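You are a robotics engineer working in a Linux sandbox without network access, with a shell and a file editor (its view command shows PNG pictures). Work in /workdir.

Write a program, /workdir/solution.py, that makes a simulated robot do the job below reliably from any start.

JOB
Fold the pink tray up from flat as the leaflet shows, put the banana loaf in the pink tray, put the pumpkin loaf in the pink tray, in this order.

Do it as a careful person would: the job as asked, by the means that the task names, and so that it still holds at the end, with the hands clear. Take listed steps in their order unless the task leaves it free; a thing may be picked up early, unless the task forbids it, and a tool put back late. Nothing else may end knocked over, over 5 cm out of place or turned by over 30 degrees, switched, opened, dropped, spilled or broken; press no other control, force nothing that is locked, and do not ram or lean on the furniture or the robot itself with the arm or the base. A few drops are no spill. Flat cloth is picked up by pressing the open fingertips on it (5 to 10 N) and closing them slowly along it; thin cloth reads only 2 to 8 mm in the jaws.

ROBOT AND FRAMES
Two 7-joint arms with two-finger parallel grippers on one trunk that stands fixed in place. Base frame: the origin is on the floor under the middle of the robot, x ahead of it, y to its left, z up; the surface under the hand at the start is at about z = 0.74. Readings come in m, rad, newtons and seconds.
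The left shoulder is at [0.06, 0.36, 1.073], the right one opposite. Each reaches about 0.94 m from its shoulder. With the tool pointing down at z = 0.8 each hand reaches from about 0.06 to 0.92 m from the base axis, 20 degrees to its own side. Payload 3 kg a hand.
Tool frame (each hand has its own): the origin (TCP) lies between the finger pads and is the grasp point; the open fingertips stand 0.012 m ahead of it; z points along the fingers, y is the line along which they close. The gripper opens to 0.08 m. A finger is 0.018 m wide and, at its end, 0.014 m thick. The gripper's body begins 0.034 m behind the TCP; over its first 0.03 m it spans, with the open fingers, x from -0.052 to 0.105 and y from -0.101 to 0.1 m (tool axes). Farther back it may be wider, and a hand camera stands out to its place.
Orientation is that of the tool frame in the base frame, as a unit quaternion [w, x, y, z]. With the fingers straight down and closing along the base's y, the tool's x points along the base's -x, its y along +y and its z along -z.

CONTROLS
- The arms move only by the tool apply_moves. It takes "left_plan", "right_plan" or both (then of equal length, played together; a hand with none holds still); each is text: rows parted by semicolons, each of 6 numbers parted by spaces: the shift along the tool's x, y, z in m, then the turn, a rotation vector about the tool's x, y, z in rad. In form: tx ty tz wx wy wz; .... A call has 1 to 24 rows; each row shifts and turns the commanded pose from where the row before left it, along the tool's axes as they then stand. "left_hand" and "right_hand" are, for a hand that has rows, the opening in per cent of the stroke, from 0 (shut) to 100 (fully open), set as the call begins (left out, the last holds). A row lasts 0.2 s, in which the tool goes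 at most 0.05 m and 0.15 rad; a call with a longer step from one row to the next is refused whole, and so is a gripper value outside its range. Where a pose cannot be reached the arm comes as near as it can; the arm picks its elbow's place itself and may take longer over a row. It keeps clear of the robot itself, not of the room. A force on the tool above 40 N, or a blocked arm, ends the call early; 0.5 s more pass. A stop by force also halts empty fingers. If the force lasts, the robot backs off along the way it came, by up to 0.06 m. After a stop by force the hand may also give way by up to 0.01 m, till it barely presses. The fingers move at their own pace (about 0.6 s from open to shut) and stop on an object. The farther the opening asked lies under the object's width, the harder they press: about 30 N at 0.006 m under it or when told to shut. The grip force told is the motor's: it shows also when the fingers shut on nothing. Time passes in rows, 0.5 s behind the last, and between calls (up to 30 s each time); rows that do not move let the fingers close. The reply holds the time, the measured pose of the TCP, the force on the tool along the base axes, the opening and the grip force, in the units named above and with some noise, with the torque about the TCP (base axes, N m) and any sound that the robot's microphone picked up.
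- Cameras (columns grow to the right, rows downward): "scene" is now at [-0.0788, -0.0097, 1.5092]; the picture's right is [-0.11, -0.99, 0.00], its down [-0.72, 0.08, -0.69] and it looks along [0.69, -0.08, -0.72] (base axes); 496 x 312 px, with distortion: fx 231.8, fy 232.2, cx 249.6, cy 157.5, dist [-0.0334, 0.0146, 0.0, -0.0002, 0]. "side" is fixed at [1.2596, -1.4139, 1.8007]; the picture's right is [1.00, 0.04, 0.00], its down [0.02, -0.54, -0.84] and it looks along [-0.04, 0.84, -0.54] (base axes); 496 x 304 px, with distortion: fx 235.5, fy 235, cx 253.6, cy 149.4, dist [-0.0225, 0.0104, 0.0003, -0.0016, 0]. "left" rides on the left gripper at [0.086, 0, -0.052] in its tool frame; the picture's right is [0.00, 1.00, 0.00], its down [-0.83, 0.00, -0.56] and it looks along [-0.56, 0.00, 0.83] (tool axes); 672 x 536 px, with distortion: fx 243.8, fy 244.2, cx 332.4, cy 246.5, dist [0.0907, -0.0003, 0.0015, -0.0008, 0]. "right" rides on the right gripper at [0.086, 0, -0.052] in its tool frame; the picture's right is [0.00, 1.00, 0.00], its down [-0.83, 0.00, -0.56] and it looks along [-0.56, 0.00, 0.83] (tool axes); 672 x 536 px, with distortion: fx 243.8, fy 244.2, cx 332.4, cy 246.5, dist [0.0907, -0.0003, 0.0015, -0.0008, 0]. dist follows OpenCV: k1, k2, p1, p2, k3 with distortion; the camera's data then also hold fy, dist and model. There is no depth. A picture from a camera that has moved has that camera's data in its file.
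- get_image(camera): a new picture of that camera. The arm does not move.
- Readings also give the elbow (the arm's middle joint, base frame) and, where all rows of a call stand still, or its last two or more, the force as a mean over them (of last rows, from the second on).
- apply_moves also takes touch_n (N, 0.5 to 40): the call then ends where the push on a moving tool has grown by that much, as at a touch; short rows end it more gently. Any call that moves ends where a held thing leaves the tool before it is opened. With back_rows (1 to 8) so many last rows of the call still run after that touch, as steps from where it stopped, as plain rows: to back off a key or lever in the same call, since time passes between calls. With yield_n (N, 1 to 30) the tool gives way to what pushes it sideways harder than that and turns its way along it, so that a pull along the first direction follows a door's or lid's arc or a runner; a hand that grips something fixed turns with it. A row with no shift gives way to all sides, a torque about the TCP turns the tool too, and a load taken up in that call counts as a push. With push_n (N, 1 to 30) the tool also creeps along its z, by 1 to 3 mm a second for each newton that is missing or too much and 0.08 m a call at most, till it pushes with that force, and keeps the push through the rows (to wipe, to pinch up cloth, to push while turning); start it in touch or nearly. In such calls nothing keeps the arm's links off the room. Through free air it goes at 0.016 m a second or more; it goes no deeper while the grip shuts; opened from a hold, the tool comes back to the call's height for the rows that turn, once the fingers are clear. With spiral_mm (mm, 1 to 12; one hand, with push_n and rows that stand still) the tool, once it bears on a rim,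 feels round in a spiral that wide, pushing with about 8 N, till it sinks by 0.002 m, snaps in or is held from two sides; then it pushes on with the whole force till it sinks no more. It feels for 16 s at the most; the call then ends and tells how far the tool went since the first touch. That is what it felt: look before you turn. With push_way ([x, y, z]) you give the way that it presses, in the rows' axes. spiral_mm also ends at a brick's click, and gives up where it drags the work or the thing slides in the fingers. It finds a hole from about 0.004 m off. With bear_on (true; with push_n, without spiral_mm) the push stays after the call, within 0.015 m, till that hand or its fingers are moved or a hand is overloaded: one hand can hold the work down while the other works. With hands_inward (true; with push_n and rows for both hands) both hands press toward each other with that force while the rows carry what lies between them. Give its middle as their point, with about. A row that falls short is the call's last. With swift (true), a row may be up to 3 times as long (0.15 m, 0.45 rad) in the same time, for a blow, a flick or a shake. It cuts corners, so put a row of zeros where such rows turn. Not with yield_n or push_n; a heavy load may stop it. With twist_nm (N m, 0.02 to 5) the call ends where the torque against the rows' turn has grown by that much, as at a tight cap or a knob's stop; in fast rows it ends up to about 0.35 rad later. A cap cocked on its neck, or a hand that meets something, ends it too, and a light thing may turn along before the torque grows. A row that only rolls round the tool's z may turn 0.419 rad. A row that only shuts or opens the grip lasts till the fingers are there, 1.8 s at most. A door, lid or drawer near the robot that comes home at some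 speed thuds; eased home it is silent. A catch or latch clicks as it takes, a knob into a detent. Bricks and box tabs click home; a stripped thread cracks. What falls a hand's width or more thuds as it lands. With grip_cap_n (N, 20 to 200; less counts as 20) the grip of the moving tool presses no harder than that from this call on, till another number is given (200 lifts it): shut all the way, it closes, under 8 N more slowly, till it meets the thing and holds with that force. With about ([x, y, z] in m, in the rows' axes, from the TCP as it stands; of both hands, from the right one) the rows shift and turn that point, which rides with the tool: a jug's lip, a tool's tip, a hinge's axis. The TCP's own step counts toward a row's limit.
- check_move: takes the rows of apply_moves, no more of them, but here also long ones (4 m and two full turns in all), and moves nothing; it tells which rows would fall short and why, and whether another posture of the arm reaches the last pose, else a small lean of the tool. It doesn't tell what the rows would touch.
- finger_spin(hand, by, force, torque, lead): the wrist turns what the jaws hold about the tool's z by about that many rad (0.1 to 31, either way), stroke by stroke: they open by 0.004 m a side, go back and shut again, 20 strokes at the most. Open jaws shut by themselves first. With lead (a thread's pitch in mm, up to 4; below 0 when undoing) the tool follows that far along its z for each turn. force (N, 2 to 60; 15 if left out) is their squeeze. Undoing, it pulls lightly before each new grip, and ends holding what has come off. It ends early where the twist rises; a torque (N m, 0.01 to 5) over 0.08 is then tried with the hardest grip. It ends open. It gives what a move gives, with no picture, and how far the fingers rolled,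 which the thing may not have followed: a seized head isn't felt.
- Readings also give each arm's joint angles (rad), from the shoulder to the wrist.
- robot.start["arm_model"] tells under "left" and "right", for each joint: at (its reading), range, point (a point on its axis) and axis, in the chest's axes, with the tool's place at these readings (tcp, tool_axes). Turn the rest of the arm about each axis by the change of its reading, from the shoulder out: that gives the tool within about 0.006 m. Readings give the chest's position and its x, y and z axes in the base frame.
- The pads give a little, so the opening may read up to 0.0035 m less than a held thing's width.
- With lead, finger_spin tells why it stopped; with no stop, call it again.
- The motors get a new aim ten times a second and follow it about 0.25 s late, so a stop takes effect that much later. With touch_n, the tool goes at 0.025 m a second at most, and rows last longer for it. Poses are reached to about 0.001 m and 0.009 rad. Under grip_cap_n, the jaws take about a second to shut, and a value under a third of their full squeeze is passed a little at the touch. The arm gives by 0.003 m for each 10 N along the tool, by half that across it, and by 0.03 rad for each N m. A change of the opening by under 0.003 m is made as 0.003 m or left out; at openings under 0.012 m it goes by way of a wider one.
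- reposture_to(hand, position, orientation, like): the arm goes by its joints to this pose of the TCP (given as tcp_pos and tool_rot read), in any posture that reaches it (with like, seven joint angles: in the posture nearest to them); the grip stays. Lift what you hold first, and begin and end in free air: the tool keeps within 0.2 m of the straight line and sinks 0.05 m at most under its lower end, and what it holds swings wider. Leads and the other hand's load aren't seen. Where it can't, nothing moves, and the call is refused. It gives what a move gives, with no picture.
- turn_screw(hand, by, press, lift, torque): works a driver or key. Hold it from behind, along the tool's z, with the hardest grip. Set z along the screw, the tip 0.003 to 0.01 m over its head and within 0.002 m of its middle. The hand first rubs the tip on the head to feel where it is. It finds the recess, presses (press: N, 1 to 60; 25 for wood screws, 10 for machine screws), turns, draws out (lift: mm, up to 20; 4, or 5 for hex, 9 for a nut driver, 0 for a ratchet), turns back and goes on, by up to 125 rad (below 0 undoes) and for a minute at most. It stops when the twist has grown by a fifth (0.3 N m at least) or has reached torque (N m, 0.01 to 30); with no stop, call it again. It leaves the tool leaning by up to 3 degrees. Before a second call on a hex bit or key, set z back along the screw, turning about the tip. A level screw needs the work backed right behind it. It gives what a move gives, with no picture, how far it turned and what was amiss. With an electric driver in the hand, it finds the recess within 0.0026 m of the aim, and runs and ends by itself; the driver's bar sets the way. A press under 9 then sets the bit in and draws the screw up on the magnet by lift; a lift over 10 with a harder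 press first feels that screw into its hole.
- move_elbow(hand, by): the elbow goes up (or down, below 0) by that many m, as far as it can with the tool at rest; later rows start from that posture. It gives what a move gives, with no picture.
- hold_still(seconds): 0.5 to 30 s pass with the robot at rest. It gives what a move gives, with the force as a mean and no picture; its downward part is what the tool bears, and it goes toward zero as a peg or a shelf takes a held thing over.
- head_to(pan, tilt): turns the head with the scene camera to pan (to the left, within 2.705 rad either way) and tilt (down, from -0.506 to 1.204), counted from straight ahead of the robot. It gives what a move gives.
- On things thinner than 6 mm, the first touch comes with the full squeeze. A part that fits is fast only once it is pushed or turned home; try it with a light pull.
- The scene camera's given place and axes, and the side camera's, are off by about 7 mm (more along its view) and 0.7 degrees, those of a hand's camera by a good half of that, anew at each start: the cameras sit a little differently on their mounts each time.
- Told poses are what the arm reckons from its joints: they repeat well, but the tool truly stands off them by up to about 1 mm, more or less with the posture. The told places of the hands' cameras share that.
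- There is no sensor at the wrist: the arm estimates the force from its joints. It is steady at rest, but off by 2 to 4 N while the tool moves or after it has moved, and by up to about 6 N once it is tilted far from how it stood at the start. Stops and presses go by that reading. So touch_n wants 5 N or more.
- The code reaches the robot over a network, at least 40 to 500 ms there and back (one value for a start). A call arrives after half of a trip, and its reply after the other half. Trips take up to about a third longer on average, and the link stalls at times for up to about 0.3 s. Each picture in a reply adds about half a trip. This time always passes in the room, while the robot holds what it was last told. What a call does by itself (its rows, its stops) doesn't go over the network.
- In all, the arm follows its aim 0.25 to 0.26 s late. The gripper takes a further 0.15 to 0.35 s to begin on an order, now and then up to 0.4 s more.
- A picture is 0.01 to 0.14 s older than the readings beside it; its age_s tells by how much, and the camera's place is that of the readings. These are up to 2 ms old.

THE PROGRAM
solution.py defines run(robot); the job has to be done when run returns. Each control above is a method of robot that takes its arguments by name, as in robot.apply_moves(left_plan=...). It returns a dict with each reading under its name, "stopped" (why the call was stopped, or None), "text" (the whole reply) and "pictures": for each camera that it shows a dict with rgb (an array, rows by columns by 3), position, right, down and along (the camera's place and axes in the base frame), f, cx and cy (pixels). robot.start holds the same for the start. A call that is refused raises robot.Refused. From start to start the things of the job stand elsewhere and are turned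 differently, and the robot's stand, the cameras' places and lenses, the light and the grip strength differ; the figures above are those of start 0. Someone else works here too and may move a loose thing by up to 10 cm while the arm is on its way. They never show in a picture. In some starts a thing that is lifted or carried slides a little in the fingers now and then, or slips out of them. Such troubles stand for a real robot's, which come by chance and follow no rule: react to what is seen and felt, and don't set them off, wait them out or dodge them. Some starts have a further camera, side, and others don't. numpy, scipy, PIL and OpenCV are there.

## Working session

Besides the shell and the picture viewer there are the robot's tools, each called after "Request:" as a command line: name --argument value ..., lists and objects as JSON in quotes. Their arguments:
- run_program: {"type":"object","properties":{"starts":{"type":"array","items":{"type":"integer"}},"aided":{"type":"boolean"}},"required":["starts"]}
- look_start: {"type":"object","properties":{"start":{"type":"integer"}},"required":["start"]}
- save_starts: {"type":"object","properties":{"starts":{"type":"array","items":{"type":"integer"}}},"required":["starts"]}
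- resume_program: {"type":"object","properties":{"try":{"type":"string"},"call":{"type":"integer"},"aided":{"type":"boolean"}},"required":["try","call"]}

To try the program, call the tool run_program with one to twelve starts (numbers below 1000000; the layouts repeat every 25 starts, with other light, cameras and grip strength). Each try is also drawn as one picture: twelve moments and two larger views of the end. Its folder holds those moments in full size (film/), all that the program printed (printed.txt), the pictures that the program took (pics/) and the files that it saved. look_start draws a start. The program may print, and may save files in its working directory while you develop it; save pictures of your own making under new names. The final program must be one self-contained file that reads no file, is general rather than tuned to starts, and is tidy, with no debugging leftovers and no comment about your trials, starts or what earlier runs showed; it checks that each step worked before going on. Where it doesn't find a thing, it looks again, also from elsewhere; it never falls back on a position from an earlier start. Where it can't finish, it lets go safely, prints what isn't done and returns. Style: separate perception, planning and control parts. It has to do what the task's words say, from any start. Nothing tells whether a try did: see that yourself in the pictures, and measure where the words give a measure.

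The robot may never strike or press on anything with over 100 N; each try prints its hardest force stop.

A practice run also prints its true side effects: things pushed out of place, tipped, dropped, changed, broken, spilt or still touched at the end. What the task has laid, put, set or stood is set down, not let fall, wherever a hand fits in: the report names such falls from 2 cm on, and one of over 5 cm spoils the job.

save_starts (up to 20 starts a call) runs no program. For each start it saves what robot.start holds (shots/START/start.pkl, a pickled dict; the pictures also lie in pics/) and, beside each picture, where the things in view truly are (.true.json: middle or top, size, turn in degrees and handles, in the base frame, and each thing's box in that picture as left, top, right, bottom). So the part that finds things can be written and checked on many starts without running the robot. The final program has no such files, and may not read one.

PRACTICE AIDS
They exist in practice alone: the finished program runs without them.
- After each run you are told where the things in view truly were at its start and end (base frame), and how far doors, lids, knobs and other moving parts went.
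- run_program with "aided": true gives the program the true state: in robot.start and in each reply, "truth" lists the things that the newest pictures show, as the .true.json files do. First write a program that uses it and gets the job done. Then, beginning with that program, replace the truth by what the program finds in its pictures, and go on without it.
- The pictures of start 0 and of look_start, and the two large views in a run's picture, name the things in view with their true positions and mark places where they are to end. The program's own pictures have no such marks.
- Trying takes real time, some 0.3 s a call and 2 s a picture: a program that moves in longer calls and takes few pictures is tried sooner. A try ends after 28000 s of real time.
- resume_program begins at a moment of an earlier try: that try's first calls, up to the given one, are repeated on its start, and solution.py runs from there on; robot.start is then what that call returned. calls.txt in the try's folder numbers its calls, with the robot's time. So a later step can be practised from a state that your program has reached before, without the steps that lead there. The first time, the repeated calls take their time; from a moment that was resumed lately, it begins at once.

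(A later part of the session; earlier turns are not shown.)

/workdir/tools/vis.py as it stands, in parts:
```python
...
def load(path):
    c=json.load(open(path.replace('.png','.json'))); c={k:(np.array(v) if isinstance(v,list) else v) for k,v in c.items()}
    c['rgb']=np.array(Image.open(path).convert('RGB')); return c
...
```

View /workdir/shots/0/pics/000_left.png

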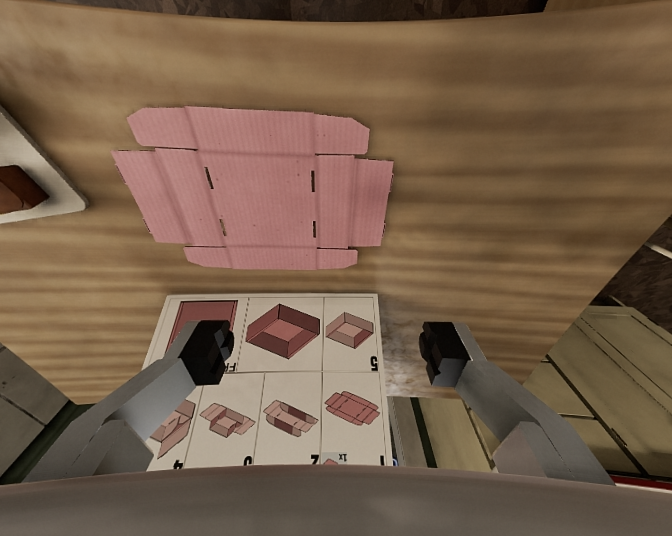

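```bash
cd /workdir; cat > tools/lib1.py <<'EOF'
import numpy as np, cv2, time, pickle
from scipy.spatial.transform import Rotation
np.set_printoptions(precision=4, suppress=True, linewidth=170)
rad=np.radians
def turn(v): return Rotation.from_rotvec(v).as_matrix()
def about_z(deg): return turn([0,0,rad(deg)])
FORWARD=np.diag([1.,-1.,-1.])
TIP=0.012
class Pose:
    """TCP place, heading of the camera side (deg, continuous) and lean (rotation vector, deg)"""
    def __init__(s,p,heading,lean=(0,0,0)):
        s.p=np.array(p,float); s.heading=float(heading); s.lean=np.array(lean,float)
        s.R=turn(rad(s.lean))@about_z(s.heading)@FORWARD
    @staticmethod
    def read(p,q,near):
        R=Rotation.from_quat(np.roll(q,-1)).as_matrix(); ax=np.cross([0,0,-1],R[:,2]); n=np.linalg.norm(ax)
        lean=ax/max(n,1e-12)*np.arctan2(n,-R[2,2]); x=turn(-lean)@R[:,0]
        h=np.degrees(np.arctan2(x[1],x[0])); return Pose(p,near+(h-near+180)%360-180,np.degrees(lean))
    def toward(s,o,t): return Pose(s.p+(o.p-s.p)*t,s.heading+(o.heading-s.heading)*t,s.lean+(o.lean-s.lean)*t)
    def shifted(s,d): return Pose(s.p+d,s.heading,s.lean)
    def point(s,local): return s.p+s.R@np.array(local,float)
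class Frame:
    def __init__(s,x,y,yaw,z=0.74):
        s.c=np.array([x,y,z]); s.yaw=yaw; s.R=about_z(yaw)
    def out(s,p): return s.c+s.R@np.array(p,float)
    def into(s,p): return s.R.T@(np.array(p)-s.c)
    def pose(s,point,heading,lean=(0,0,0),local=(0,0,TIP)):
        q=Pose([0,0,0],heading+s.yaw,s.R@np.array(lean,float)); return q.shifted(s.out(point)-q.point(local))
class Abort(Exception): pass
class Bot:
    def __init__(s,robot):
        s.r=robot; s.last=robot.start; s.T={}; s.cmd={}; s.n=0; s.flip=None
        s.note(robot.start)
        for h in('left','right'):
            q=s.last[h+'_joint angles']; p=s.last[h+'_tcp_pos']
            az=np.degrees(np.arctan2(p[1]-(0.36 if h=='left' else -0.36),p[0]-0.06))
            s.cmd[h]=Pose.read(p,s.last[h+'_tool_rot'],180+az-np.degrees(q[6])*JS[h]+JO[h])
    def note(s,rep):
        if 'time_s' in rep:
            s.last=rep
            for l in rep['text'].split('\n'):
                if not l.startswith(('time_s','left_','right_','chest','head pan','left joints allow','right joints allow','stopped in row','stops so far')): print('   NOTE',s.n,l[:250])
        t=rep.get('truth')
        if t is not None:
            if isinstance(t,dict): t=t.get('things',[])
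            for x in t: s.T[x['name']]=x
    def pose(s,h): return Pose.read(s.last[h+'_tcp_pos'],s.last[h+'_tool_rot'],s.cmd[h].heading)
    def force(s,h): return np.array(s.last[h+'_force'])
    def sync(s,h): s.cmd[h]=s.pose(h)
    def go(s,left=None,right=None,v=0.04,w=7.5,lo=None,ro=None,still=0,say=None,check=False,**kw):
        W={h:(x if isinstance(x,list) else [x]) for h,x in(('left',left),('right',right)) if x is not None}
        seq={h:[s.cmd[h]] for h in W}
        for k in range(max(len(x) for x in W.values())):
            leg={h:(seq[h][-1],W[h][min(k,len(W[h])-1)]) for h in W}
            n=max(1,int(np.ceil(max(max(np.linalg.norm(b.p-a.p)/v,np.hypot(b.heading-a.heading,np.linalg.norm(b.lean-a.lean))/w) for a,b in leg.values())-1e-6)))
            for h,(a,b) in leg.items(): seq[h]+=[a.toward(b,i/n) for i in range(1,n+1)]
        for h in W: seq[h]=seq[h][1:]+[seq[h][-1]]*still
        for a in range(0,len(seq[h]),24):
            args=dict(kw); end={}
            for h in W:
                rows=[];c=s.cmd[h]
                for q in seq[h][a:a+24]:
                    rows.append(' '.join('%.6f'%x for x in np.r_[c.R.T@(q.p-c.p),Rotation.from_matrix(c.R.T@q.R).as_rotvec()])); c=q
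                args[h+'_plan']='; '.join(rows); end[h]=c
                o=lo if h=='left' else ro
                if o is not None: args[h+'_hand']=o/0.08*100
            if check:
                c=s.r.check_move(**{k:x for k,x in args.items() if k.endswith('_plan')}); s.n+=1
                if 'would fall short' in c['text']: print('CHECK',c['text'][:400]); raise Abort
            rep=s.r.apply_moves(**args); s.n+=1; s.note(rep); s.cmd.update(end)
            if 'out of reach' in rep['text']: raise Abort
            if rep['stopped']:
                for h in W: s.sync(h)
                if 'as much as was asked' not in rep['stopped']: print('   STOP',rep['stopped'][:160]); raise Abort
                break
        if say is not None: s.say(say,list(W))
        return rep
    def move(s,h,poses,opening=None,**kw): return s.go(**{h:poses,h[0]+'o':opening},**kw)
    def say(s,tag,hs=('left','right')):
        for h in hs:
            p=s.pose(h)
            print('#%d %s t=%.1f %s p=%s err=%s F=%s op=%.4f/%.0f'%(s.n,tag,s.last['time_s'],h[0],p.p,np.round((p.p-s.cmd[h].p)*1e3,1),np.round(s.force(h),1),s.last[h+'_opening'],s.last[h+'_finger_force']), s.last.get('sound',''))
    def pic(s,c):
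        rep=s.r.get_image(camera=c); s.n+=1; s.note(rep); return rep['pictures'][c]
    def tray(s):
        t=s.T['pink tray']; c=t['centre']
        a=s.T.get('pink tray front wall') or s.T.get('pink tray back wall')
        y=t['yaw']
        y=(y-90+90)%180-90
        return Frame(c[0],c[1],y)
    def hinges(s):
        """angles keyed by where the part is now: F/B walls, FL.. ears, L1..3/R1..3"""
        F=s.tray(); o={}
        for n,t in s.T.items():
            if 'pivot' not in t: continue
            p=F.into(t['pivot']); fb='F' if p[0]<0 else 'B'; lr='L' if p[1]>0 else 'R'
            k=fb+lr if n.endswith('ear') else lr+'1' if 'outer' in n else lr+'2' if 'top' in n else lr+'3' if 'inner' in n else fb
            o[k]=t['now']
        return o
    def angles(s,tag=''):
        F=s.tray(); o=s.hinges()
        print('#%d ANG'%s.n,tag,' '.join('%s=%.0f'%(k,o[k]) for k in sorted(o) if abs(o[k])>0.5),'@ %.4f %.4f %.1f'%(F.c[0],F.c[1],F.yaw),'z%.3f tilt %s'%(s.T['pink tray']['centre'][2],s.T['pink tray']['tilt']))
JS={'left':1,'right':1}; JO={'left':0,'right':0}
def run(robot):
    try: main(robot)
    except Abort: print('abort')
EOF
cat > tools/e4.py <<'EOF'
def main(robot):
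    b=Bot(robot); print({h:b.cmd[h].heading for h in b.cmd}); F=b.tray(); b.angles()
    b.go(left=F.pose([0,0,0.06],180),lo=0.08)
    b.go(left=F.pose([0,0,0.012],180))
    b.go(left=F.pose([0,0,-0.004],180),v=0.002,touch_n=5,say='touch')
    z=b.cmd['left'].point([0,0,TIP])[2]-0.74
    G=F
    for force,dx,dy,dyaw in((6,-0.04,0,0),(6,0,0.03,0),(6,0,0,15),(6,-0.03,0,-15),(12,0,-0.03,15),(12,0,0,-15),(3,-0.02,0,10)):
        b.go(left=b.cmd['left'],still=3,push_n=force)
        G=Frame(G.c[0]+dx,G.c[1]+dy,G.yaw+dyaw)
        b.go(left=G.pose([0,0,z],180),v=0.008,w=2,push_n=force,say='drag')
        print('want',G.c,G.yaw); b.angles()
    b.go(left=G.pose([0,0,0.1],180),say='up'); b.angles()
EOF
cat tools/mk.sh; tools/mk.sh tools/lib1.py tools/e4.py
python3 - <<'EOF'
import pickle,numpy as np
from scipy.spatial.transform import Rotation as R
for i in range(13):
    s=pickle.load(open(f'/workdir/shots/{i}/start.pkl','rb'))
    o=[]
    for h in('left','right'):
        q=s[h+'_joint angles']; M=R.from_quat(np.roll(s[h+'_tool_rot'],-1)).as_matrix()
        o.append((np.round(s[h+'_tcp_pos'],2).tolist(),round(np.degrees(np.arctan2(M[1,0],M[0,0]))),np.round(q,1).tolist()))
    print(i,o)
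print(s['arm_model']['left']['range'],s['arm_model']['right']['range'])
EOF
```

```text
#!/bin/bash
cd /workdir; cat "$@" > solution.py
0 [([0.6, 0.24, 1.05], -180, [0.1, 0.0, 0.1, 2.1, -0.0, 1.0, 0.2]), ([0.49, -0.24, 1.0], 180, [0.2, -0.2, 0.1, 2.5, 0.0, 0.8, 0.2])]
1 [([0.53, 0.28, 0.98], 180, [0.1, -0.1, 0.1, 2.4, 0.0, 0.8, 0.2]), ([0.58, -0.24, 1.06], -180, [0.1, -0.0, 0.1, 2.1, 0.0, 1.0, 0.2])]
2 [([0.53, 0.21, 1.06], 180, [0.2, -0.1, 0.1, 2.3, 0.0, 1.0, 0.3]), ([0.63, -0.22, 0.98], 180, [0.2, 0.2, 0.1, 2.0, -0.0, 0.9, 0.3])]
3 [([0.55, 0.19, 1.0], 180, [0.2, 0.0, 0.1, 2.3, 0.0, 0.9, 0.3]), ([0.61, -0.19, 1.04], 180, [0.2, 0.1, 0.1, 2.0, -0.0, 1.0, 0.3])]
4 [([0.62, 0.17, 0.98], 180, [0.2, 0.2, 0.1, 2.0, -0.0, 0.9, 0.3]), ([0.51, -0.21, 0.98], 180, [0.2, -0.1, 0.1, 2.4, 0.0, 0.8, 0.3])]
5 [([0.31, 0.7, 1.0], 180, [-0.9, -0.3, 0.0, 2.6, 0.0, 0.8, -0.9]), ([0.58, -0.13, 1.02], 180, [0.3, 0.1, 0.1, 2.1, -0.0, 1.0, 0.4])]
6 [([0.63, 0.14, 1.02], 180, [0.3, 0.2, 0.1, 1.9, -0.0, 1.0, 0.4]), ([0.58, -0.28, 1.06], 180, [0.1, -0.1, 0.1, 2.2, 0.0, 1.0, 0.2])]
7 [([0.59, 0.21, 1.08], 180, [0.2, 0.0, 0.1, 2.0, 0.0, 1.1, 0.3]), ([0.54, -0.33, 1.02], 180, [0.0, -0.1, 0.1, 2.4, 0.0, 0.9, 0.1])]
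8 [([0.49, 0.32, 0.99], 180, [0.0, -0.2, 0.1, 2.6, 0.0, 0.8, 0.1]), ([0.4, -0.6, 0.98], 180, [-0.6, -0.3, -0.0, 2.6, -0.0, 0.8, -0.6])]
9 [([0.55, 0.2, 1.04], 180, [0.2, -0.1, 0.1, 2.2, 0.0, 1.0, 0.3]), ([0.59, -0.37, 1.01], 180, [-0.0, 0.0, -0.0, 2.2, 0.0, 0.9, -0.0])]
10 [([0.67, 0.14, 1.03], 180, [0.2, 0.3, 0.1, 1.7, -0.0, 1.1, 0.4]), ([0.52, -0.32, 1.05], 180, [0.0, -0.2, 0.1, 2.4, 0.0, 1.0, 0.1])]
11 [([0.52, 0.13, 0.99], 180, [0.4, 0.0, 0.1, 2.3, -0.0, 0.8, 0.5]), ([0.51, -0.35, 1.08], 180, [0.0, -0.3, -0.0, 2.4, -0.0, 1.1, 0.0])]
12 [([0.48, 0.07, 0.99], -180, [0.5, 0.0, 0.2, 2.3, 0.0, 0.8, 0.6]), ([0.54, -0.34, 1.06], -180, [0.0, -0.2, 0.0, 2.3, 0.0, 1.0, 0.0])]
[[-2.86234, 2.86234], [-1.72788, 1.72788], [-2.86234, 2.86234], [0.10472, 3.03687], [-2.86234, 2.86234], [-0.57596, 3.12414], [-3.64774, 2.07694]] [[-2.86234, 2.86234], [-1.72788, 1.72788], [-2.86234, 2.86234], [0.10472, 3.03687], [-2.86234, 2.86234], [-0.57596, 3.12414], [-3.64774, 2.07694]]
```

Request:
run_program --starts '[0]' --aided true

```text
start 0: the program ran to its end; ended at 20 s after 13 calls; force stops 1, the hardest at 40 N; side effects: sale tray is still touched; picture: runs/012_start0/film.png
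truly, at the start (base frame, m): pink tray middle [0.682, 0.131, 0.741], turned -91.0 degrees; banana loaf middle [0.662, -0.221, 0.771], turned 102.0 degrees; pink tray inside top [0.686, 0.131, 0.743], turned -91.0 degrees; pumpkin loaf middle [0.572, -0.239, 0.771], turned 102.0 degrees; loaf board middle [0.617, -0.23, 0.744], turned 102.0 degrees; pink tray left front ear middle [0.58, 0.248, 0.741], turned to 0.0 degrees (shut 90.0, open 0.0); pink tray left outer wall middle [0.684, 0.241, 0.741], turned to 0.0 degrees (shut 90.0, open 0.0); pink tray left wall top middle [0.684, 0.271, 0.741], turned to 0.0 degrees (shut 90.0, open 0.0); pink tray left inner wall middle [0.685, 0.3, 0.741], turned to 0.0 degrees (shut 90.0, open 0.0); pink tray front wall middle [0.577, 0.132, 0.741], turned to 0.0 degrees (shut 90.0, open 0.0); pink tray left back ear middle [0.788, 0.245, 0.741], turned to 0.0 degrees (shut 90.0, open 0.0); pink tray right front ear middle [0.577, 0.017, 0.741], turned to 0.0 degrees (shut 90.0, open 0.0); pink tray back wall middle [0.788, 0.129, 0.741], turned to -0.0 degrees (shut 90.0, open 0.0); pink tray right inner wall middle [0.68, -0.038, 0.741], turned to 0.0 degrees (shut 90.0, open 0.0); pink tray right outer wall middle [0.681, 0.021, 0.741], turned to 0.0 degrees (shut 90.0, open 0.0); pink tray right wall top middle [0.681, -0.009, 0.741], turned to 0.0 degrees (shut 90.0, open 0.0)
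truly, at the end (base frame, m): pink tray middle [0.632, 0.148, 0.742], turned -94.0 degrees; banana loaf middle [0.662, -0.221, 0.771], turned 102.0 degrees; pink tray inside top [0.636, 0.148, 0.743], turned -94.0 degrees; pumpkin loaf middle [0.572, -0.239, 0.771], turned 102.0 degrees; pink tray front wall middle [0.526, 0.156, 0.742], turned to 0.0 degrees (shut 90.0, open 0.0); pink tray left outer wall middle [0.64, 0.258, 0.742], turned to 0.0 degrees (shut 90.0, open 0.0); pink tray right outer wall middle [0.624, 0.038, 0.742], turned to 0.0 degrees (shut 90.0, open 0.0); pink tray back wall middle [0.737, 0.14, 0.742], turned to 0.0 degrees (shut 90.0, open 0.0); pink tray left wall top middle [0.642, 0.287, 0.742], turned to -0.0 degrees (shut 90.0, open 0.0); pink tray left front ear middle [0.536, 0.271, 0.742], turned to 0.0 degrees (shut 90.0, open 0.0); pink tray right front ear middle [0.519, 0.041, 0.742], turned to 0.0 degrees (shut 90.0, open 0.0); pink tray right wall top middle [0.621, 0.009, 0.742], turned to 0.0 degrees (shut 90.0, open 0.0); pink tray left inner wall middle [0.644, 0.317, 0.742], turned to -0.0 degrees (shut 90.0, open 0.0); pink tray left back ear middle [0.744, 0.255, 0.742], turned to 0.0 degrees (shut 90.0, open 0.0); pink tray right back ear middle [0.727, 0.025, 0.742], turned to 0.0 degrees (shut 90.0, open 0.0); pink tray right inner wall middle [0.619, -0.021, 0.742], turned to 0.0 degrees (shut 90.0, open 0.0)
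truly, parts that move: pink tray left front ear turns from 90 (shut) to 0 (open) degrees: 0 at the start, 0 to 0 on the way, 0 at the end; pink tray left outer wall turns from 90 (shut) to 0 (open) degrees: 0 at the start, 0 to 0 on the way, 0 at the end; pink tray left wall top turns from 90 (shut) to 0 (open) degrees: 0 at the start, 0 to 0 on the way, -0 at the end; pink tray left inner wall turns from 90 (shut) to 0 (open) degrees: 0 at the start, 0 to 0 on the way, -0 at the end; pink tray front wall turns from 90 (shut) to 0 (open) degrees: 0 at the start, 0 to 0 on the way, 0 at the end; pink tray left back ear turns from 90 (shut) to 0 (open) degrees: 0 at the start, 0 to 0 on the way, 0 at the end; pink tray right front ear turns from 90 (shut) to 0 (open) degrees: 0 at the start, 0 to 0 on the way, 0 at the end; pink tray back wall turns from 90 (shut) to 0 (open) degrees: -0 at the start, -0 to -0 on the way, 0 at the end
{'left': 180.11459152082898, 'right': 180.0}
#0 ANG   @ 0.6820 0.1310 -1.0 z0.741 tilt 0
#3 touch t=4.9 l p=[0.6821 0.1312 0.7554] err=[0. 0. 0.] F=[ 0.9  0.5 -0.6] op=0.0800/0 
#5 drag t=8.0 l p=[0.6439 0.1304 0.7555] err=[ 1.9 -0.6  0.1] F=[3.8 1.3 5.1] op=0.0800/0 
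want [0.642 0.131 0.74 ] -1.0
#5 ANG   @ 0.6560 0.1300 -1.0 z0.741 tilt 0
#7 drag t=10.8 l p=[0.6432 0.1585 0.7557] err=[ 1.2 -2.5  0.3] F=[-0.6 -0.7  6.4] op=0.0800/0 
want [0.642 0.161 0.74 ] -1.0
#7 ANG   @ 0.6560 0.1480 -1.0 z0.741 tilt 0
#9 drag t=14.4 l p=[0.6434 0.1607 0.7557] err=[ 1.4 -0.3  0.3] F=[1.4 1.6 7.8] op=0.0798/0 
want [0.642 0.161 0.74 ] 14.0
#9 ANG   @ 0.6530 0.1490 0.0 z0.741 tilt 0
#11 drag t=18.0 l p=[0.6141 0.161  0.7555] err=[2.1 0.  0.1] F=[4.2 0.6 6.8] op=0.0800/0 
want [0.612 0.161 0.74 ] -1.0
#11 ANG   @ 0.6330 0.1480 -4.0 z0.741 tilt 0
   STOP stopped in row 2 (left hand): the force on the tool passed its limit at 40 N (the readings are from after the stop); the commanded pose is now the measured one
abort
```

```bash
cd /workdir; cut -c1-260 runs/012_start0/calls.txt | tail -5; cat > tools/e4.py <<'EOF'
def main(robot):
    b=Bot(robot); F=b.tray(); b.angles()
    b.go(left=F.pose([0,0,0.06],180),lo=0.08)
    b.go(left=F.pose([0,0,0.012],180))
    b.go(left=F.pose([0,0,-0.004],180),v=0.002,touch_n=5,say='touch')
    z=b.cmd['left'].point([0,0,TIP])[2]-0.74
    G=F
    for depth,v,dx,dy,dyaw in((2,.008,-0.03,0,0),(2,.002,0,0.03,0),(4,.002,0,-0.03,0),(4,.008,-0.03,0,0),(4,.02,0,0.03,0),(7,.008,0,-0.03,0),(7,.008,0.03,0,0),(7,.008,-0.03,0,0),(7,.008,0,0,15)):
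        b.go(left=G.pose([0,0,z-depth/1e3],180),v=0.002,still=2); f=b.force('left'); A=b.tray(); p=b.pose('left').p
        G=Frame(G.c[0]+dx,G.c[1]+dy,G.yaw+dyaw)
        b.go(left=G.pose([0,0,z-depth/1e3],180),v=v,w=2); B=b.tray()
        print(depth,v,'F',f,b.force('left'),'hand',(b.pose('left').p-p)[:2],'blank',(B.c-A.c)[:2],B.yaw-A.yaw)
    b.go(left=G.pose([0,0,0.1],180),say='up'); b.angles()
    # edge push with two open fingers on the back edge, turning on the way
    F=b.tray()
    b.go(left=F.pose([0.155,0,0.05],180)); b.go(left=F.pose([0.155,0,0.008],180))
    b.go(left=F.pose([0.155,0,-0.004],180),v=0.002,touch_n=5,say='touch')
    z=b.cmd['left'].point([0,0,TIP])[2]-0.74-0.0005
    b.go(left=F.pose([0.139,0,z],180),v=0.005,say='edge'); b.angles()
    G=F
    for dx,dy,dyaw in((-0.02,0,0),(-0.01,0,10),(-0.01,0,10),(-0.0,0,-10),(0,0,-10)):
        d=G.R@[dx,dy,0]; G=Frame(G.c[0]+d[0],G.c[1]+d[1],G.yaw+dyaw)
        b.go(left=G.pose([0.139,0,z],180),v=0.008,w=2); print('want',G.c[:2],G.yaw,b.force('left')); b.angles()
    b.go(left=G.pose([0.145,0,0.1],180)); b.angles()
EOF
tools/mk.sh tools/lib1.py tools/e4.py
```

```text
9 14.4 s apply_moves
10 15.8 s apply_moves
11 18.0 s apply_moves
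12 19.4 s apply_moves
13 20.2 s apply_moves
```

Request:
run_program --starts '[0]' --aided true

```text
start 0: the program ran to its end; ended at 17 s after 9 calls; force stops 1, the hardest at 40 N; side effects: none; picture: runs/013_start0/film.png
truly, at the start (base frame, m): pink tray middle [0.682, 0.131, 0.741], turned -91.0 degrees; banana loaf middle [0.662, -0.221, 0.771], turned 102.0 degrees; pink tray inside top [0.686, 0.131, 0.743], turned -91.0 degrees; pumpkin loaf middle [0.572, -0.239, 0.771], turned 102.0 degrees; loaf board middle [0.617, -0.23, 0.744], turned 102.0 degrees; pink tray left front ear middle [0.58, 0.248, 0.741], turned to 0.0 degrees (shut 90.0, open 0.0); pink tray left outer wall middle [0.684, 0.241, 0.741], turned to 0.0 degrees (shut 90.0, open 0.0); pink tray left wall top middle [0.684, 0.271, 0.741], turned to 0.0 degrees (shut 90.0, open 0.0); pink tray left inner wall middle [0.685, 0.3, 0.741], turned to 0.0 degrees (shut 90.0, open 0.0); pink tray front wall middle [0.577, 0.132, 0.741], turned to 0.0 degrees (shut 90.0, open 0.0); pink tray left back ear middle [0.788, 0.245, 0.741], turned to 0.0 degrees (shut 90.0, open 0.0); pink tray right front ear middle [0.577, 0.017, 0.741], turned to 0.0 degrees (shut 90.0, open 0.0); pink tray back wall middle [0.788, 0.129, 0.741], turned to -0.0 degrees (shut 90.0, open 0.0); pink tray right inner wall middle [0.68, -0.038, 0.741], turned to 0.0 degrees (shut 90.0, open 0.0); pink tray right outer wall middle [0.681, 0.021, 0.741], turned to 0.0 degrees (shut 90.0, open 0.0); pink tray right wall top middle [0.681, -0.009, 0.741], turned to 0.0 degrees (shut 90.0, open 0.0)
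truly, at the end (base frame, m): pink tray middle [0.671, 0.133, 0.741], turned -91.0 degrees; banana loaf middle [0.662, -0.221, 0.771], turned 102.0 degrees; pink tray inside top [0.675, 0.133, 0.743], turned -91.0 degrees; pumpkin loaf middle [0.572, -0.239, 0.771], turned 102.0 degrees; pink tray front wall middle [0.565, 0.135, 0.742], turned to 0.0 degrees (shut 90.0, open 0.0); pink tray left outer wall middle [0.673, 0.243, 0.742], turned to 0.0 degrees (shut 90.0, open 0.0); pink tray right outer wall middle [0.67, 0.023, 0.742], turned to 0.0 degrees (shut 90.0, open 0.0); pink tray back wall middle [0.777, 0.132, 0.742], turned to 0.0 degrees (shut 90.0, open 0.0); pink tray left wall top middle [0.673, 0.273, 0.742], turned to -0.0 degrees (shut 90.0, open 0.0); pink tray left front ear middle [0.568, 0.25, 0.742], turned to 0.0 degrees (shut 90.0, open 0.0); pink tray right wall top middle [0.669, -0.006, 0.742], turned to 0.0 degrees (shut 90.0, open 0.0); pink tray right front ear middle [0.565, 0.019, 0.742], turned to 0.0 degrees (shut 90.0, open 0.0); pink tray left inner wall middle [0.674, 0.303, 0.742], turned to -0.0 degrees (shut 90.0, open 0.0); pink tray left back ear middle [0.777, 0.247, 0.742], turned to 0.0 degrees (shut 90.0, open 0.0); pink tray right back ear middle [0.774, 0.016, 0.742], turned to 0.0 degrees (shut 90.0, open 0.0); pink tray right inner wall middle [0.669, -0.036, 0.742], turned to 0.0 degrees (shut 90.0, open 0.0)
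truly, parts that move: pink tray left front ear turns from 90 (shut) to 0 (open) degrees: 0 at the start, 0 to 0 on the way, 0 at the end; pink tray left outer wall turns from 90 (shut) to 0 (open) degrees: 0 at the start, 0 to 0 on the way, 0 at the end; pink tray left wall top turns from 90 (shut) to 0 (open) degrees: 0 at the start, 0 to 0 on the way, -0 at the end; pink tray left inner wall turns from 90 (shut) to 0 (open) degrees: 0 at the start, 0 to 0 on the way, -0 at the end; pink tray front wall turns from 90 (shut) to 0 (open) degrees: 0 at the start, 0 to 0 on the way, 0 at the end; pink tray left back ear turns from 90 (shut) to 0 (open) degrees: 0 at the start, 0 to 0 on the way, 0 at the end; pink tray right front ear turns from 90 (shut) to 0 (open) degrees: 0 at the start, 0 to 0 on the way, 0 at the end; pink tray back wall turns from 90 (shut) to 0 (open) degrees: -0 at the start, -0 to -0 on the way, 0 at the end
#0 ANG   @ 0.6820 0.1310 -1.0 z0.741 tilt 0
#3 touch t=4.9 l p=[0.6821 0.1311 0.7554] err=[0. 0. 0.] F=[ 1.2  0.7 -0.6] op=0.0800/0 
2 0.008 F [0.3 1.2 2.8] [4.4 1.9 2.5] hand [-0.0298 -0.0004] blank [-0.014 -0.001] 0.0
2 0.002 F [3.8 1.8 2.9] [-2.2 -0.8  5.8] hand [0.0004 0.0301] blank [0.001 0.013] 0.0
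   STOP stopped in row 14 (left hand): the force on the tool passed its limit at 40 N (the readings are from after the stop); the commanded pose is now the measured one
abort
```

```bash
cd /workdir
cat > tools/e4.py <<'EOF'
def main(robot):
    b=Bot(robot); F=b.tray(); b.angles()
    b.go(left=F.pose([0.155,0,0.08],180),lo=0.08); b.go(left=F.pose([0.155,0,0.008],180))
    b.go(left=F.pose([0.155,0,-0.004],180),v=0.002,touch_n=5,say='touch')
    z=b.cmd['left'].point([0,0,TIP])[2]-0.74+0.0007
    b.go(left=F.pose([0.139,0,z],180),v=0.005,say='edge'); b.angles()
    G=F
    for dx,dy,dyaw in((-0.02,0,0),(-0.02,0,10),(-0.01,0,10),(-0.01,0,-10),(0,0,-10),(-0.02,0.01,0),(-0.02,-0.02,0)):
        d=G.R@[dx,dy,0]; G=Frame(G.c[0]+d[0],G.c[1]+d[1],G.yaw+dyaw)
        b.go(left=G.pose([0.139,0,z],180),v=0.008,w=2); print('want',G.c[:2],G.yaw,b.force('left'),b.pose('left').p[2]); b.angles()
    b.go(left=G.pose([0.145,0,0.06],180)); b.angles()
    F=b.tray()
    b.go(left=F.pose([0,0,0.06],180)); b.go(left=F.pose([0,0,0.012],180))
    b.go(left=F.pose([0,0,-0.004],180),v=0.002,touch_n=5,say='touch')
    p=b.cmd['left'].shifted([0,0,-0.004]); b.go(left=p,v=0.002,say='press')
    for d in ([0,-0.004,0],[0.004,0,0],[0,0.004,0],[-0.004,0,0]):
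      for i in range(6):
        p=p.shifted(d); b.go(left=p,v=0.002); print(np.round((b.pose('left').p-p.p)*1e3,1),b.force('left'),b.tray().c[:2],b.T['pink tray']['centre'][2])
EOF
tools/mk.sh tools/lib1.py tools/e4.py
```

```text
(no output)
```

Request:
run_program --starts '[0]' --aided true

```text
start 0: the program ran to its end; ended at 3 s after 1 calls; force stops 0; side effects: none; picture: runs/014_start0/film.png
truly, at the start (base frame, m): pink tray middle [0.682, 0.131, 0.741], turned -91.0 degrees; banana loaf middle [0.662, -0.221, 0.771], turned 102.0 degrees; pink tray inside top [0.686, 0.131, 0.743], turned -91.0 degrees; pumpkin loaf middle [0.572, -0.239, 0.771], turned 102.0 degrees; loaf board middle [0.617, -0.23, 0.744], turned 102.0 degrees; pink tray left front ear middle [0.58, 0.248, 0.741], turned to 0.0 degrees (shut 90.0, open 0.0); pink tray left outer wall middle [0.684, 0.241, 0.741], turned to 0.0 degrees (shut 90.0, open 0.0); pink tray left wall top middle [0.684, 0.271, 0.741], turned to 0.0 degrees (shut 90.0, open 0.0); pink tray left inner wall middle [0.685, 0.3, 0.741], turned to 0.0 degrees (shut 90.0, open 0.0); pink tray front wall middle [0.577, 0.132, 0.741], turned to 0.0 degrees (shut 90.0, open 0.0); pink tray left back ear middle [0.788, 0.245, 0.741], turned to 0.0 degrees (shut 90.0, open 0.0); pink tray right front ear middle [0.577, 0.017, 0.741], turned to 0.0 degrees (shut 90.0, open 0.0); pink tray back wall middle [0.788, 0.129, 0.741], turned to -0.0 degrees (shut 90.0, open 0.0); pink tray right inner wall middle [0.68, -0.038, 0.741], turned to 0.0 degrees (shut 90.0, open 0.0); pink tray right outer wall middle [0.681, 0.021, 0.741], turned to 0.0 degrees (shut 90.0, open 0.0); pink tray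 right wall top middle [0.681, -0.009, 0.741], turned to 0.0 degrees (shut 90.0, open 0.0)
truly, at the end (base frame, m): pink tray middle [0.682, 0.131, 0.741], turned -91.0 degrees; banana loaf middle [0.662, -0.221, 0.771], turned 102.0 degrees; pink tray inside top [0.686, 0.131, 0.743], turned -91.0 degrees; pumpkin loaf middle [0.572, -0.239, 0.771], turned 102.0 degrees; pink tray back wall middle [0.788, 0.129, 0.741], turned to -0.0 degrees (shut 90.0, open 0.0); bake sale leaflet middle [0.973, 0.122, 0.873], turned -89.0 degrees; pink tray left back ear middle [0.788, 0.245, 0.741], turned to 0.0 degrees (shut 90.0, open 0.0); pink tray right back ear middle [0.785, 0.014, 0.741], turned to 0.0 degrees (shut 90.0, open 0.0); pink tray left outer wall middle [0.684, 0.241, 0.741], turned to 0.0 degrees (shut 90.0, open 0.0); pink tray right outer wall middle [0.681, 0.021, 0.741], turned to 0.0 degrees (shut 90.0, open 0.0); pink tray left wall top middle [0.684, 0.271, 0.741], turned to 0.0 degrees (shut 90.0, open 0.0); pink tray right wall top middle [0.681, -0.009, 0.741], turned to 0.0 degrees (shut 90.0, open 0.0); pink tray left inner wall middle [0.685, 0.3, 0.741], turned to 0.0 degrees (shut 90.0, open 0.0); pink tray right inner wall middle [0.68, -0.038, 0.741], turned to 0.0 degrees (shut 90.0, open 0.0); pink tray front wall middle [0.577, 0.132, 0.741], turned to 0.0 degrees (shut 90.0, open 0.0); loaf board middle [0.617, -0.23, 0.744], turned 102.0 degrees
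truly, parts that move: pink tray left front ear turns from 90 (shut) to 0 (open) degrees: 0 at the start, 0 to 0 on the way, 0 at the end; pink tray left outer wall turns from 90 (shut) to 0 (open) degrees: 0 at the start, 0 to 0 on the way, 0 at the end; pink tray left wall top turns from 90 (shut) to 0 (open) degrees: 0 at the start, 0 to 0 on the way, 0 at the end; pink tray left inner wall turns from 90 (shut) to 0 (open) degrees: 0 at the start, 0 to 0 on the way, 0 at the end; pink tray front wall turns from 90 (shut) to 0 (open) degrees: 0 at the start, 0 to 0 on the way, 0 at the end; pink tray left back ear turns from 90 (shut) to 0 (open) degrees: 0 at the start, 0 to 0 on the way, 0 at the end; pink tray right front ear turns from 90 (shut) to 0 (open) degrees: 0 at the start, 0 to 0 on the way, 0 at the end; pink tray back wall turns from 90 (shut) to 0 (open) degrees: -0 at the start, -0 to -0 on the way, -0 at the end
#0 ANG   @ 0.6820 0.1310 -1.0 z0.741 tilt 0
   NOTE 1 left hand out of reach, approached as far as the arm can: row 9 (row 9: the arm is stretched; short by 0.005 m and 0.0 rad)
abort
```

```bash
cd /workdir; cat > tools/e4.py <<'EOF'
def main(robot):
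    b=Bot(robot); F=b.tray(); b.angles()
    b.go(left=F.pose([0,0,0.06],180)); b.go(left=F.pose([0,0,0.012],180))
    b.go(left=F.pose([0,0,-0.004],180),v=0.002,touch_n=5,say='touch')
    p=b.cmd['left'].shifted([0,0,-0.004]); b.go(left=p,v=0.002,say='press')
    def sh(): print(np.round((b.pose('left').p-p.p)*1e3,1),b.force('left'),b.tray().c[:2],b.T['pink tray']['centre'][2])
    try:
      for d,n in (([-0.005,0,0],7),([0,-0.005,0],5),([0,0,-0.004],1),([-0.005,0,0],6),([0,0.005,0],5)):
        print(d)
        for i in range(n):
            p=p.shifted(d); b.go(left=p,v=0.0025); sh()
    except Abort: print(b.last['text'])
    b.go(left=b.cmd['left'].shifted([0,0,0.05])); b.sync('left')
    F=b.tray()
    b.go(left=F.pose([0.15,0,0.05],180),lo=0.08); b.go(left=F.pose([0.15,0,0.008],180))
    b.go(left=F.pose([0.15,0,-0.004],180),v=0.002,touch_n=5,say='touch')
    z=b.cmd['left'].point([0,0,TIP])[2]-0.74+0.0007
    b.go(left=F.pose([0.139,0,z],180),v=0.005,say='edge'); b.angles()
    G=F
    for dx,dy,dyaw in((-0.02,0,0),(-0.02,0,10),(-0.01,0,-10),(0,0,-10),(-0.02,0.01,0)):
        d=G.R@[dx,dy,0]; G=Frame(G.c[0]+d[0],G.c[1]+d[1],G.yaw+dyaw)
        b.go(left=G.pose([0.139,0,z],180),v=0.008,w=2); print('want',G.c[:2],G.yaw,b.force('left'),b.pose('left').p[2]); b.angles()
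    b.go(left=G.pose([0.145,0,0.06],180)); b.angles()
EOF
tools/mk.sh tools/lib1.py tools/e4.py
python3 - <<'EOF'
import json,glob,numpy as np
for i in range(13):
    T={}
    for f in glob.glob(f'/workdir/shots/{i}/pics/*.true.json'):
        for t in json.load(open(f))['things']: T[t['name']]=t
    t=T['pink tray']; l=T.get('bake sale leaflet',{}); b=T['loaf board']
    print(i,'tray',t['centre'][:2],(t['yaw'])%180-90,'leaf',l.get('centre'),l.get('size'),l.get('yaw'),'board',b['centre'][:2],b['yaw'])
EOF
```

```text
0 tray [0.682, 0.131] -1.0 leaf None None None board [0.617, -0.23] 102.0
1 tray [0.711, 0.183] 5.0 leaf None None None board [0.806, -0.25] 4.0
2 tray [0.734, 0.159] -9.0 leaf None None None board [0.682, -0.246] -34.0
3 tray [0.717, 0.211] 26.0 leaf None None None board [0.732, -0.277] 5.0
4 tray [0.703, 0.096] -27.0 leaf None None None board [0.626, -0.236] 89.0
5 tray [0.742, 0.271] 18.0 leaf None None None board [0.733, -0.076] 90.0
6 tray [0.703, 0.038] -9.0 leaf None None None board [0.673, -0.285] -144.0
7 tray [0.687, 0.094] -24.0 leaf None None None board [0.704, -0.28] 171.0Traceback (most recent call last):
  File "<stdin>", line 6, in <module>
KeyError: 'loaf board'
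```

Request:
run_program --starts '[0]' --aided true

```text
start 0: the program ran to its end; ended at 38 s after 32 calls; force stops 1, the hardest at 40 N; side effects: none; picture: runs/015_start0/film.png
truly, at the start (base frame, m): pink tray middle [0.682, 0.131, 0.741], turned -91.0 degrees; banana loaf middle [0.662, -0.221, 0.771], turned 102.0 degrees; pink tray inside top [0.686, 0.131, 0.743], turned -91.0 degrees; pumpkin loaf middle [0.572, -0.239, 0.771], turned 102.0 degrees; loaf board middle [0.617, -0.23, 0.744], turned 102.0 degrees; pink tray left front ear middle [0.58, 0.248, 0.741], turned to 0.0 degrees (shut 90.0, open 0.0); pink tray left outer wall middle [0.684, 0.241, 0.741], turned to 0.0 degrees (shut 90.0, open 0.0); pink tray left wall top middle [0.684, 0.271, 0.741], turned to 0.0 degrees (shut 90.0, open 0.0); pink tray left inner wall middle [0.685, 0.3, 0.741], turned to 0.0 degrees (shut 90.0, open 0.0); pink tray front wall middle [0.577, 0.132, 0.741], turned to 0.0 degrees (shut 90.0, open 0.0); pink tray left back ear middle [0.788, 0.245, 0.741], turned to 0.0 degrees (shut 90.0, open 0.0); pink tray right front ear middle [0.577, 0.017, 0.741], turned to 0.0 degrees (shut 90.0, open 0.0); pink tray back wall middle [0.788, 0.129, 0.741], turned to -0.0 degrees (shut 90.0, open 0.0); pink tray right inner wall middle [0.68, -0.038, 0.741], turned to 0.0 degrees (shut 90.0, open 0.0); pink tray right outer wall middle [0.681, 0.021, 0.741], turned to 0.0 degrees (shut 90.0, open 0.0); pink tray right wall top middle [0.681, -0.009, 0.741], turned to 0.0 degrees (shut 90.0, open 0.0)
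truly, at the end (base frame, m): pink tray middle [0.557, 0.127, 0.742], turned -91.0 degrees; banana loaf middle [0.662, -0.221, 0.771], turned 102.0 degrees; pink tray inside top [0.561, 0.127, 0.743], turned -91.0 degrees; pumpkin loaf middle [0.572, -0.239, 0.771], turned 102.0 degrees; pink tray back wall middle [0.663, 0.125, 0.742], turned to -0.0 degrees (shut 90.0, open 0.0); pink tray right back ear middle [0.66, 0.01, 0.742], turned to 0.0 degrees (shut 90.0, open 0.0); pink tray left back ear middle [0.663, 0.241, 0.742], turned to 0.0 degrees (shut 90.0, open 0.0); pink tray right outer wall middle [0.556, 0.017, 0.742], turned to -0.0 degrees (shut 90.0, open 0.0); pink tray right wall top middle [0.556, -0.013, 0.742], turned to 0.0 degrees (shut 90.0, open 0.0); pink tray left outer wall middle [0.559, 0.237, 0.742], turned to -0.0 degrees (shut 90.0, open 0.0); pink tray right inner wall middle [0.555, -0.043, 0.742], turned to 0.0 degrees (shut 90.0, open 0.0); pink tray left wall top middle [0.559, 0.267, 0.742], turned to 0.0 degrees (shut 90.0, open 0.0); bake sale leaflet middle [0.973, 0.122, 0.873], turned -89.0 degrees; pink tray left inner wall middle [0.559, 0.296, 0.742], turned to 0.0 degrees (shut 90.0, open 0.0); pink tray front wall middle [0.452, 0.128, 0.742], turned to 0.0 degrees (shut 90.0, open 0.0); loaf board middle [0.617, -0.23, 0.744], turned 102.0 degrees
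truly, parts that move: pink tray left front ear turns from 90 (shut) to 0 (open) degrees: 0 at the start, 0 to 0 on the way, -0 at the end; pink tray left outer wall turns from 90 (shut) to 0 (open) degrees: 0 at the start, 0 to 0 on the way, -0 at the end; pink tray left wall top turns from 90 (shut) to 0 (open) degrees: 0 at the start, 0 to 0 on the way, 0 at the end; pink tray left inner wall turns from 90 (shut) to 0 (open) degrees: 0 at the start, 0 to 0 on the way, 0 at the end; pink tray front wall turns from 90 (shut) to 0 (open) degrees: 0 at the start, 0 to 0 on the way, 0 at the end; pink tray left back ear turns from 90 (shut) to 0 (open) degrees: 0 at the start, 0 to 0 on the way, 0 at the end; pink tray right front ear turns from 90 (shut) to 0 (open) degrees: 0 at the start, 0 to 0 on the way, -0 at the end; pink tray back wall turns from 90 (shut) to 0 (open) degrees: -0 at the start, -0 to -0 on the way, -0 at the end
7 0.6 4. ] [2.2 0.3 5.8] [0.66  0.131] 0.741
[1.4 0.3 4. ] [1.7 1.1 6.7] [0.656 0.131] 0.741
[0, -0.005, 0]
[1.1 1.9 4. ] [-0.4  4.1  8.7] [0.656 0.129] 0.741
[0.9 2.2 3.8] [0.2 4.9 8.4] [0.656 0.127] 0.741
[0.3 1.1 3.9] [-0.6  4.3  8. ] [0.656 0.124] 0.741
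[0.6 1.7 3.9] [0.6 5.  7.7] [0.656 0.122] 0.741
[0.2 0.7 4. ] [-0.5  2.7  7.9] [0.656 0.119] 0.741
[0, 0, -0.004]
[0.2 0.7 7.9] [-2.4  3.7 15.7] [0.656 0.119] 0.741
[-0.005, 0, 0]
[3.  0.6 8.1] [ 6.6  0.2 13. ] [0.654 0.119] 0.741
[3.4 0.5 8.2] [ 6.8  1.  13.8] [0.65  0.119] 0.741
[2.9 0.7 8.2] [ 5.7  0.6 13.4] [0.644 0.119] 0.741
   STOP stopped in row 2 (left hand): the force on the tool passed its limit at 40 N (the readings are from after the stop); the commanded pose is now the measured one
time_s: 23.1
left_tcp_pos: [0.6305, 0.1062, 0.7556]
left_tool_rot: [0.002, 0.009, 1.0, 0.0]
left_force: [0.4, 1.0, 3.1]
left_moment: [0.03, 0.14, -0.02]
left_opening: 0.08
left_finger_force: 0.0
left_joint angles: [0.335, 0.733, 0.08, 1.887, -0.112, 0.524, 0.475]
left_elbow: [0.3149, 0.264, 1.253]
right_tcp_pos: [0.4878, -0.2412, 0.9993]
right_tool_rot: [0.0, 0.0, 1.0, 0.0]
right_force: [0.1, -0.5, -1.5]
right_moment: [-0.09, 0.1, -0.01]
right_opening: 0.08
right_finger_force: 0.0
right_joint angles: [0.154, -0.215, 0.117, 2.508, 0.033, 0.845, 0.246]
right_elbow: [0.0711, -0.348, 1.3989]
left joints allow a turn about the tool's z of: [4.712, -2.269]
chest position: [-0.0001, -0.0001, 1.0731]
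chest axes: [[1.0, 0.0, 0.0], [0.0, 1.0, 0.0], [0.0, 0.0, 1.0]]
head pan, tilt: [-0.113, 0.81]
stops so far: 1, the hardest at 40 N
stopped in row 2 (left hand): the force on the tool passed its limit at 40 N (the readings are from after the stop); the commanded pose is now the measured one
#25 touch t=28.2 l p=[0.7885 0.1173 0.7525] err=[0. 0. 0.] F=[ 1.8 -0.5  0.1] op=0.0800/0 
#26 edge t=29.5 l p=[0.7781 0.1164 0.7527] err=[ 0.1 -0.2 -0.5] F=[ 0.4 -0.4 -0.5] op=0.0800/0 
#26 ANG   @ 0.6370 0.1190 -1.0 z0.742 tilt 0
want [0.619  0.1193] -1.0 [0.5 0.4 0. ] 0.7535
#27 ANG   @ 0.6170 0.1200 -1.0 z0.742 tilt 0
want [0.599  0.1197] 9.0 [ 0.3 -0.5 -1.1] 0.7529
#28 ANG   @ 0.5920 0.1230 5.0 z0.742 tilt 0
want [0.5891 0.1181] -1.0 [-0.7  1.5 -2. ] 0.7536
#29 ANG   @ 0.5830 0.1200 2.0 z0.742 tilt 0
want [0.5891 0.1181] -11.0 [ 0.4  1.4 -0.8] 0.7535
#30 ANG   @ 0.5750 0.1170 0.0 z0.742 tilt 0
want [0.5714 0.1318] -11.0 [ 0.8 -0.5 -0.5] 0.7531
#31 ANG   @ 0.5580 0.1270 -1.0 z0.742 tilt 0
#32 ANG   @ 0.5570 0.1270 -1.0 z0.742 tilt 0
```

```bash
cd /workdir; cat > tools/e4.py <<'EOF'
def main(robot):
    b=Bot(robot); stops=0
    for op,lean,depth in ((0.08,(0,-10,0),3),(0.08,(0,10,0),3),(0,(0,-10,0),3),(0,(8,-10,0),3),(0,(8,-10,0),6),(0.08,(0,-10,0),6),(0.08,(0,-20,0),1.5),(0,(0,0,0),3)):
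        F=b.tray(); o=[]
        b.go(left=F.pose([0,0,0.04],180,lean),lo=op); b.go(left=F.pose([0,0,0.012],180,lean),still=3)
        b.go(left=F.pose([0,0,-0.004],180,lean),v=0.002,touch_n=5)
        p=b.cmd['left'].shifted([0,0,-depth/1e3]); b.go(left=p,v=0.002); o.append('N=%.1f'%b.force('left')[2])
        try:
            for d in ([-0.06,0,0],[0,0.04,0],[0.06,0,0],[0,-0.04,0]):
                A=b.tray(); p=p.shifted(d); b.go(left=p,v=0.006); B=b.tray()
                o.append('%.0f%% %.0fdeg N=%.1f|'%(100*(B.c-A.c)@d/np.dot(d,d),B.yaw-A.yaw,b.force('left')[2]))
        except Abort: o.append('STOP')
        print(op,lean,depth,' '.join(o))
        b.go(left=b.cmd['left'].shifted([0,0,0.04])); b.sync('left')
EOF
tools/mk.sh tools/lib1.py tools/e4.py
python3 - <<'EOF'
import json,glob,numpy as np
for i in range(8,13):
    T={}
    for f in glob.glob(f'/workdir/shots/{i}/pics/*.true.json'):
        for t in json.load(open(f))['things']: T[t['name']]=t
    t=T['pink tray']; b=T.get('loaf board',{'centre':[],'yaw':0})
    print(i,'tray',t['centre'][:2],(t['yaw'])%180-90,'board',b['centre'][:2],b['yaw'],T.get('banana loaf',{}).get('centre'))
EOF
```

```text
8 tray [0.704, 0.226] 38.0 board [] 0 [0.711, -0.059, 0.771]
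9 tray [0.718, 0.069] 4.0 board [0.664, -0.346] 111.0 [0.707, -0.33, 0.771]
10 tray [0.675, 0.023] 42.0 board [0.6, -0.361] 80.0 [0.645, -0.369, 0.771]
11 tray [0.723, 0.046] 7.0 board [0.65, -0.344] 44.0 [0.682, -0.377, 0.771]
12 tray [0.678, 0.049] -14.0 board [0.714, -0.377] 107.0 [0.758, -0.364, 0.771]
```

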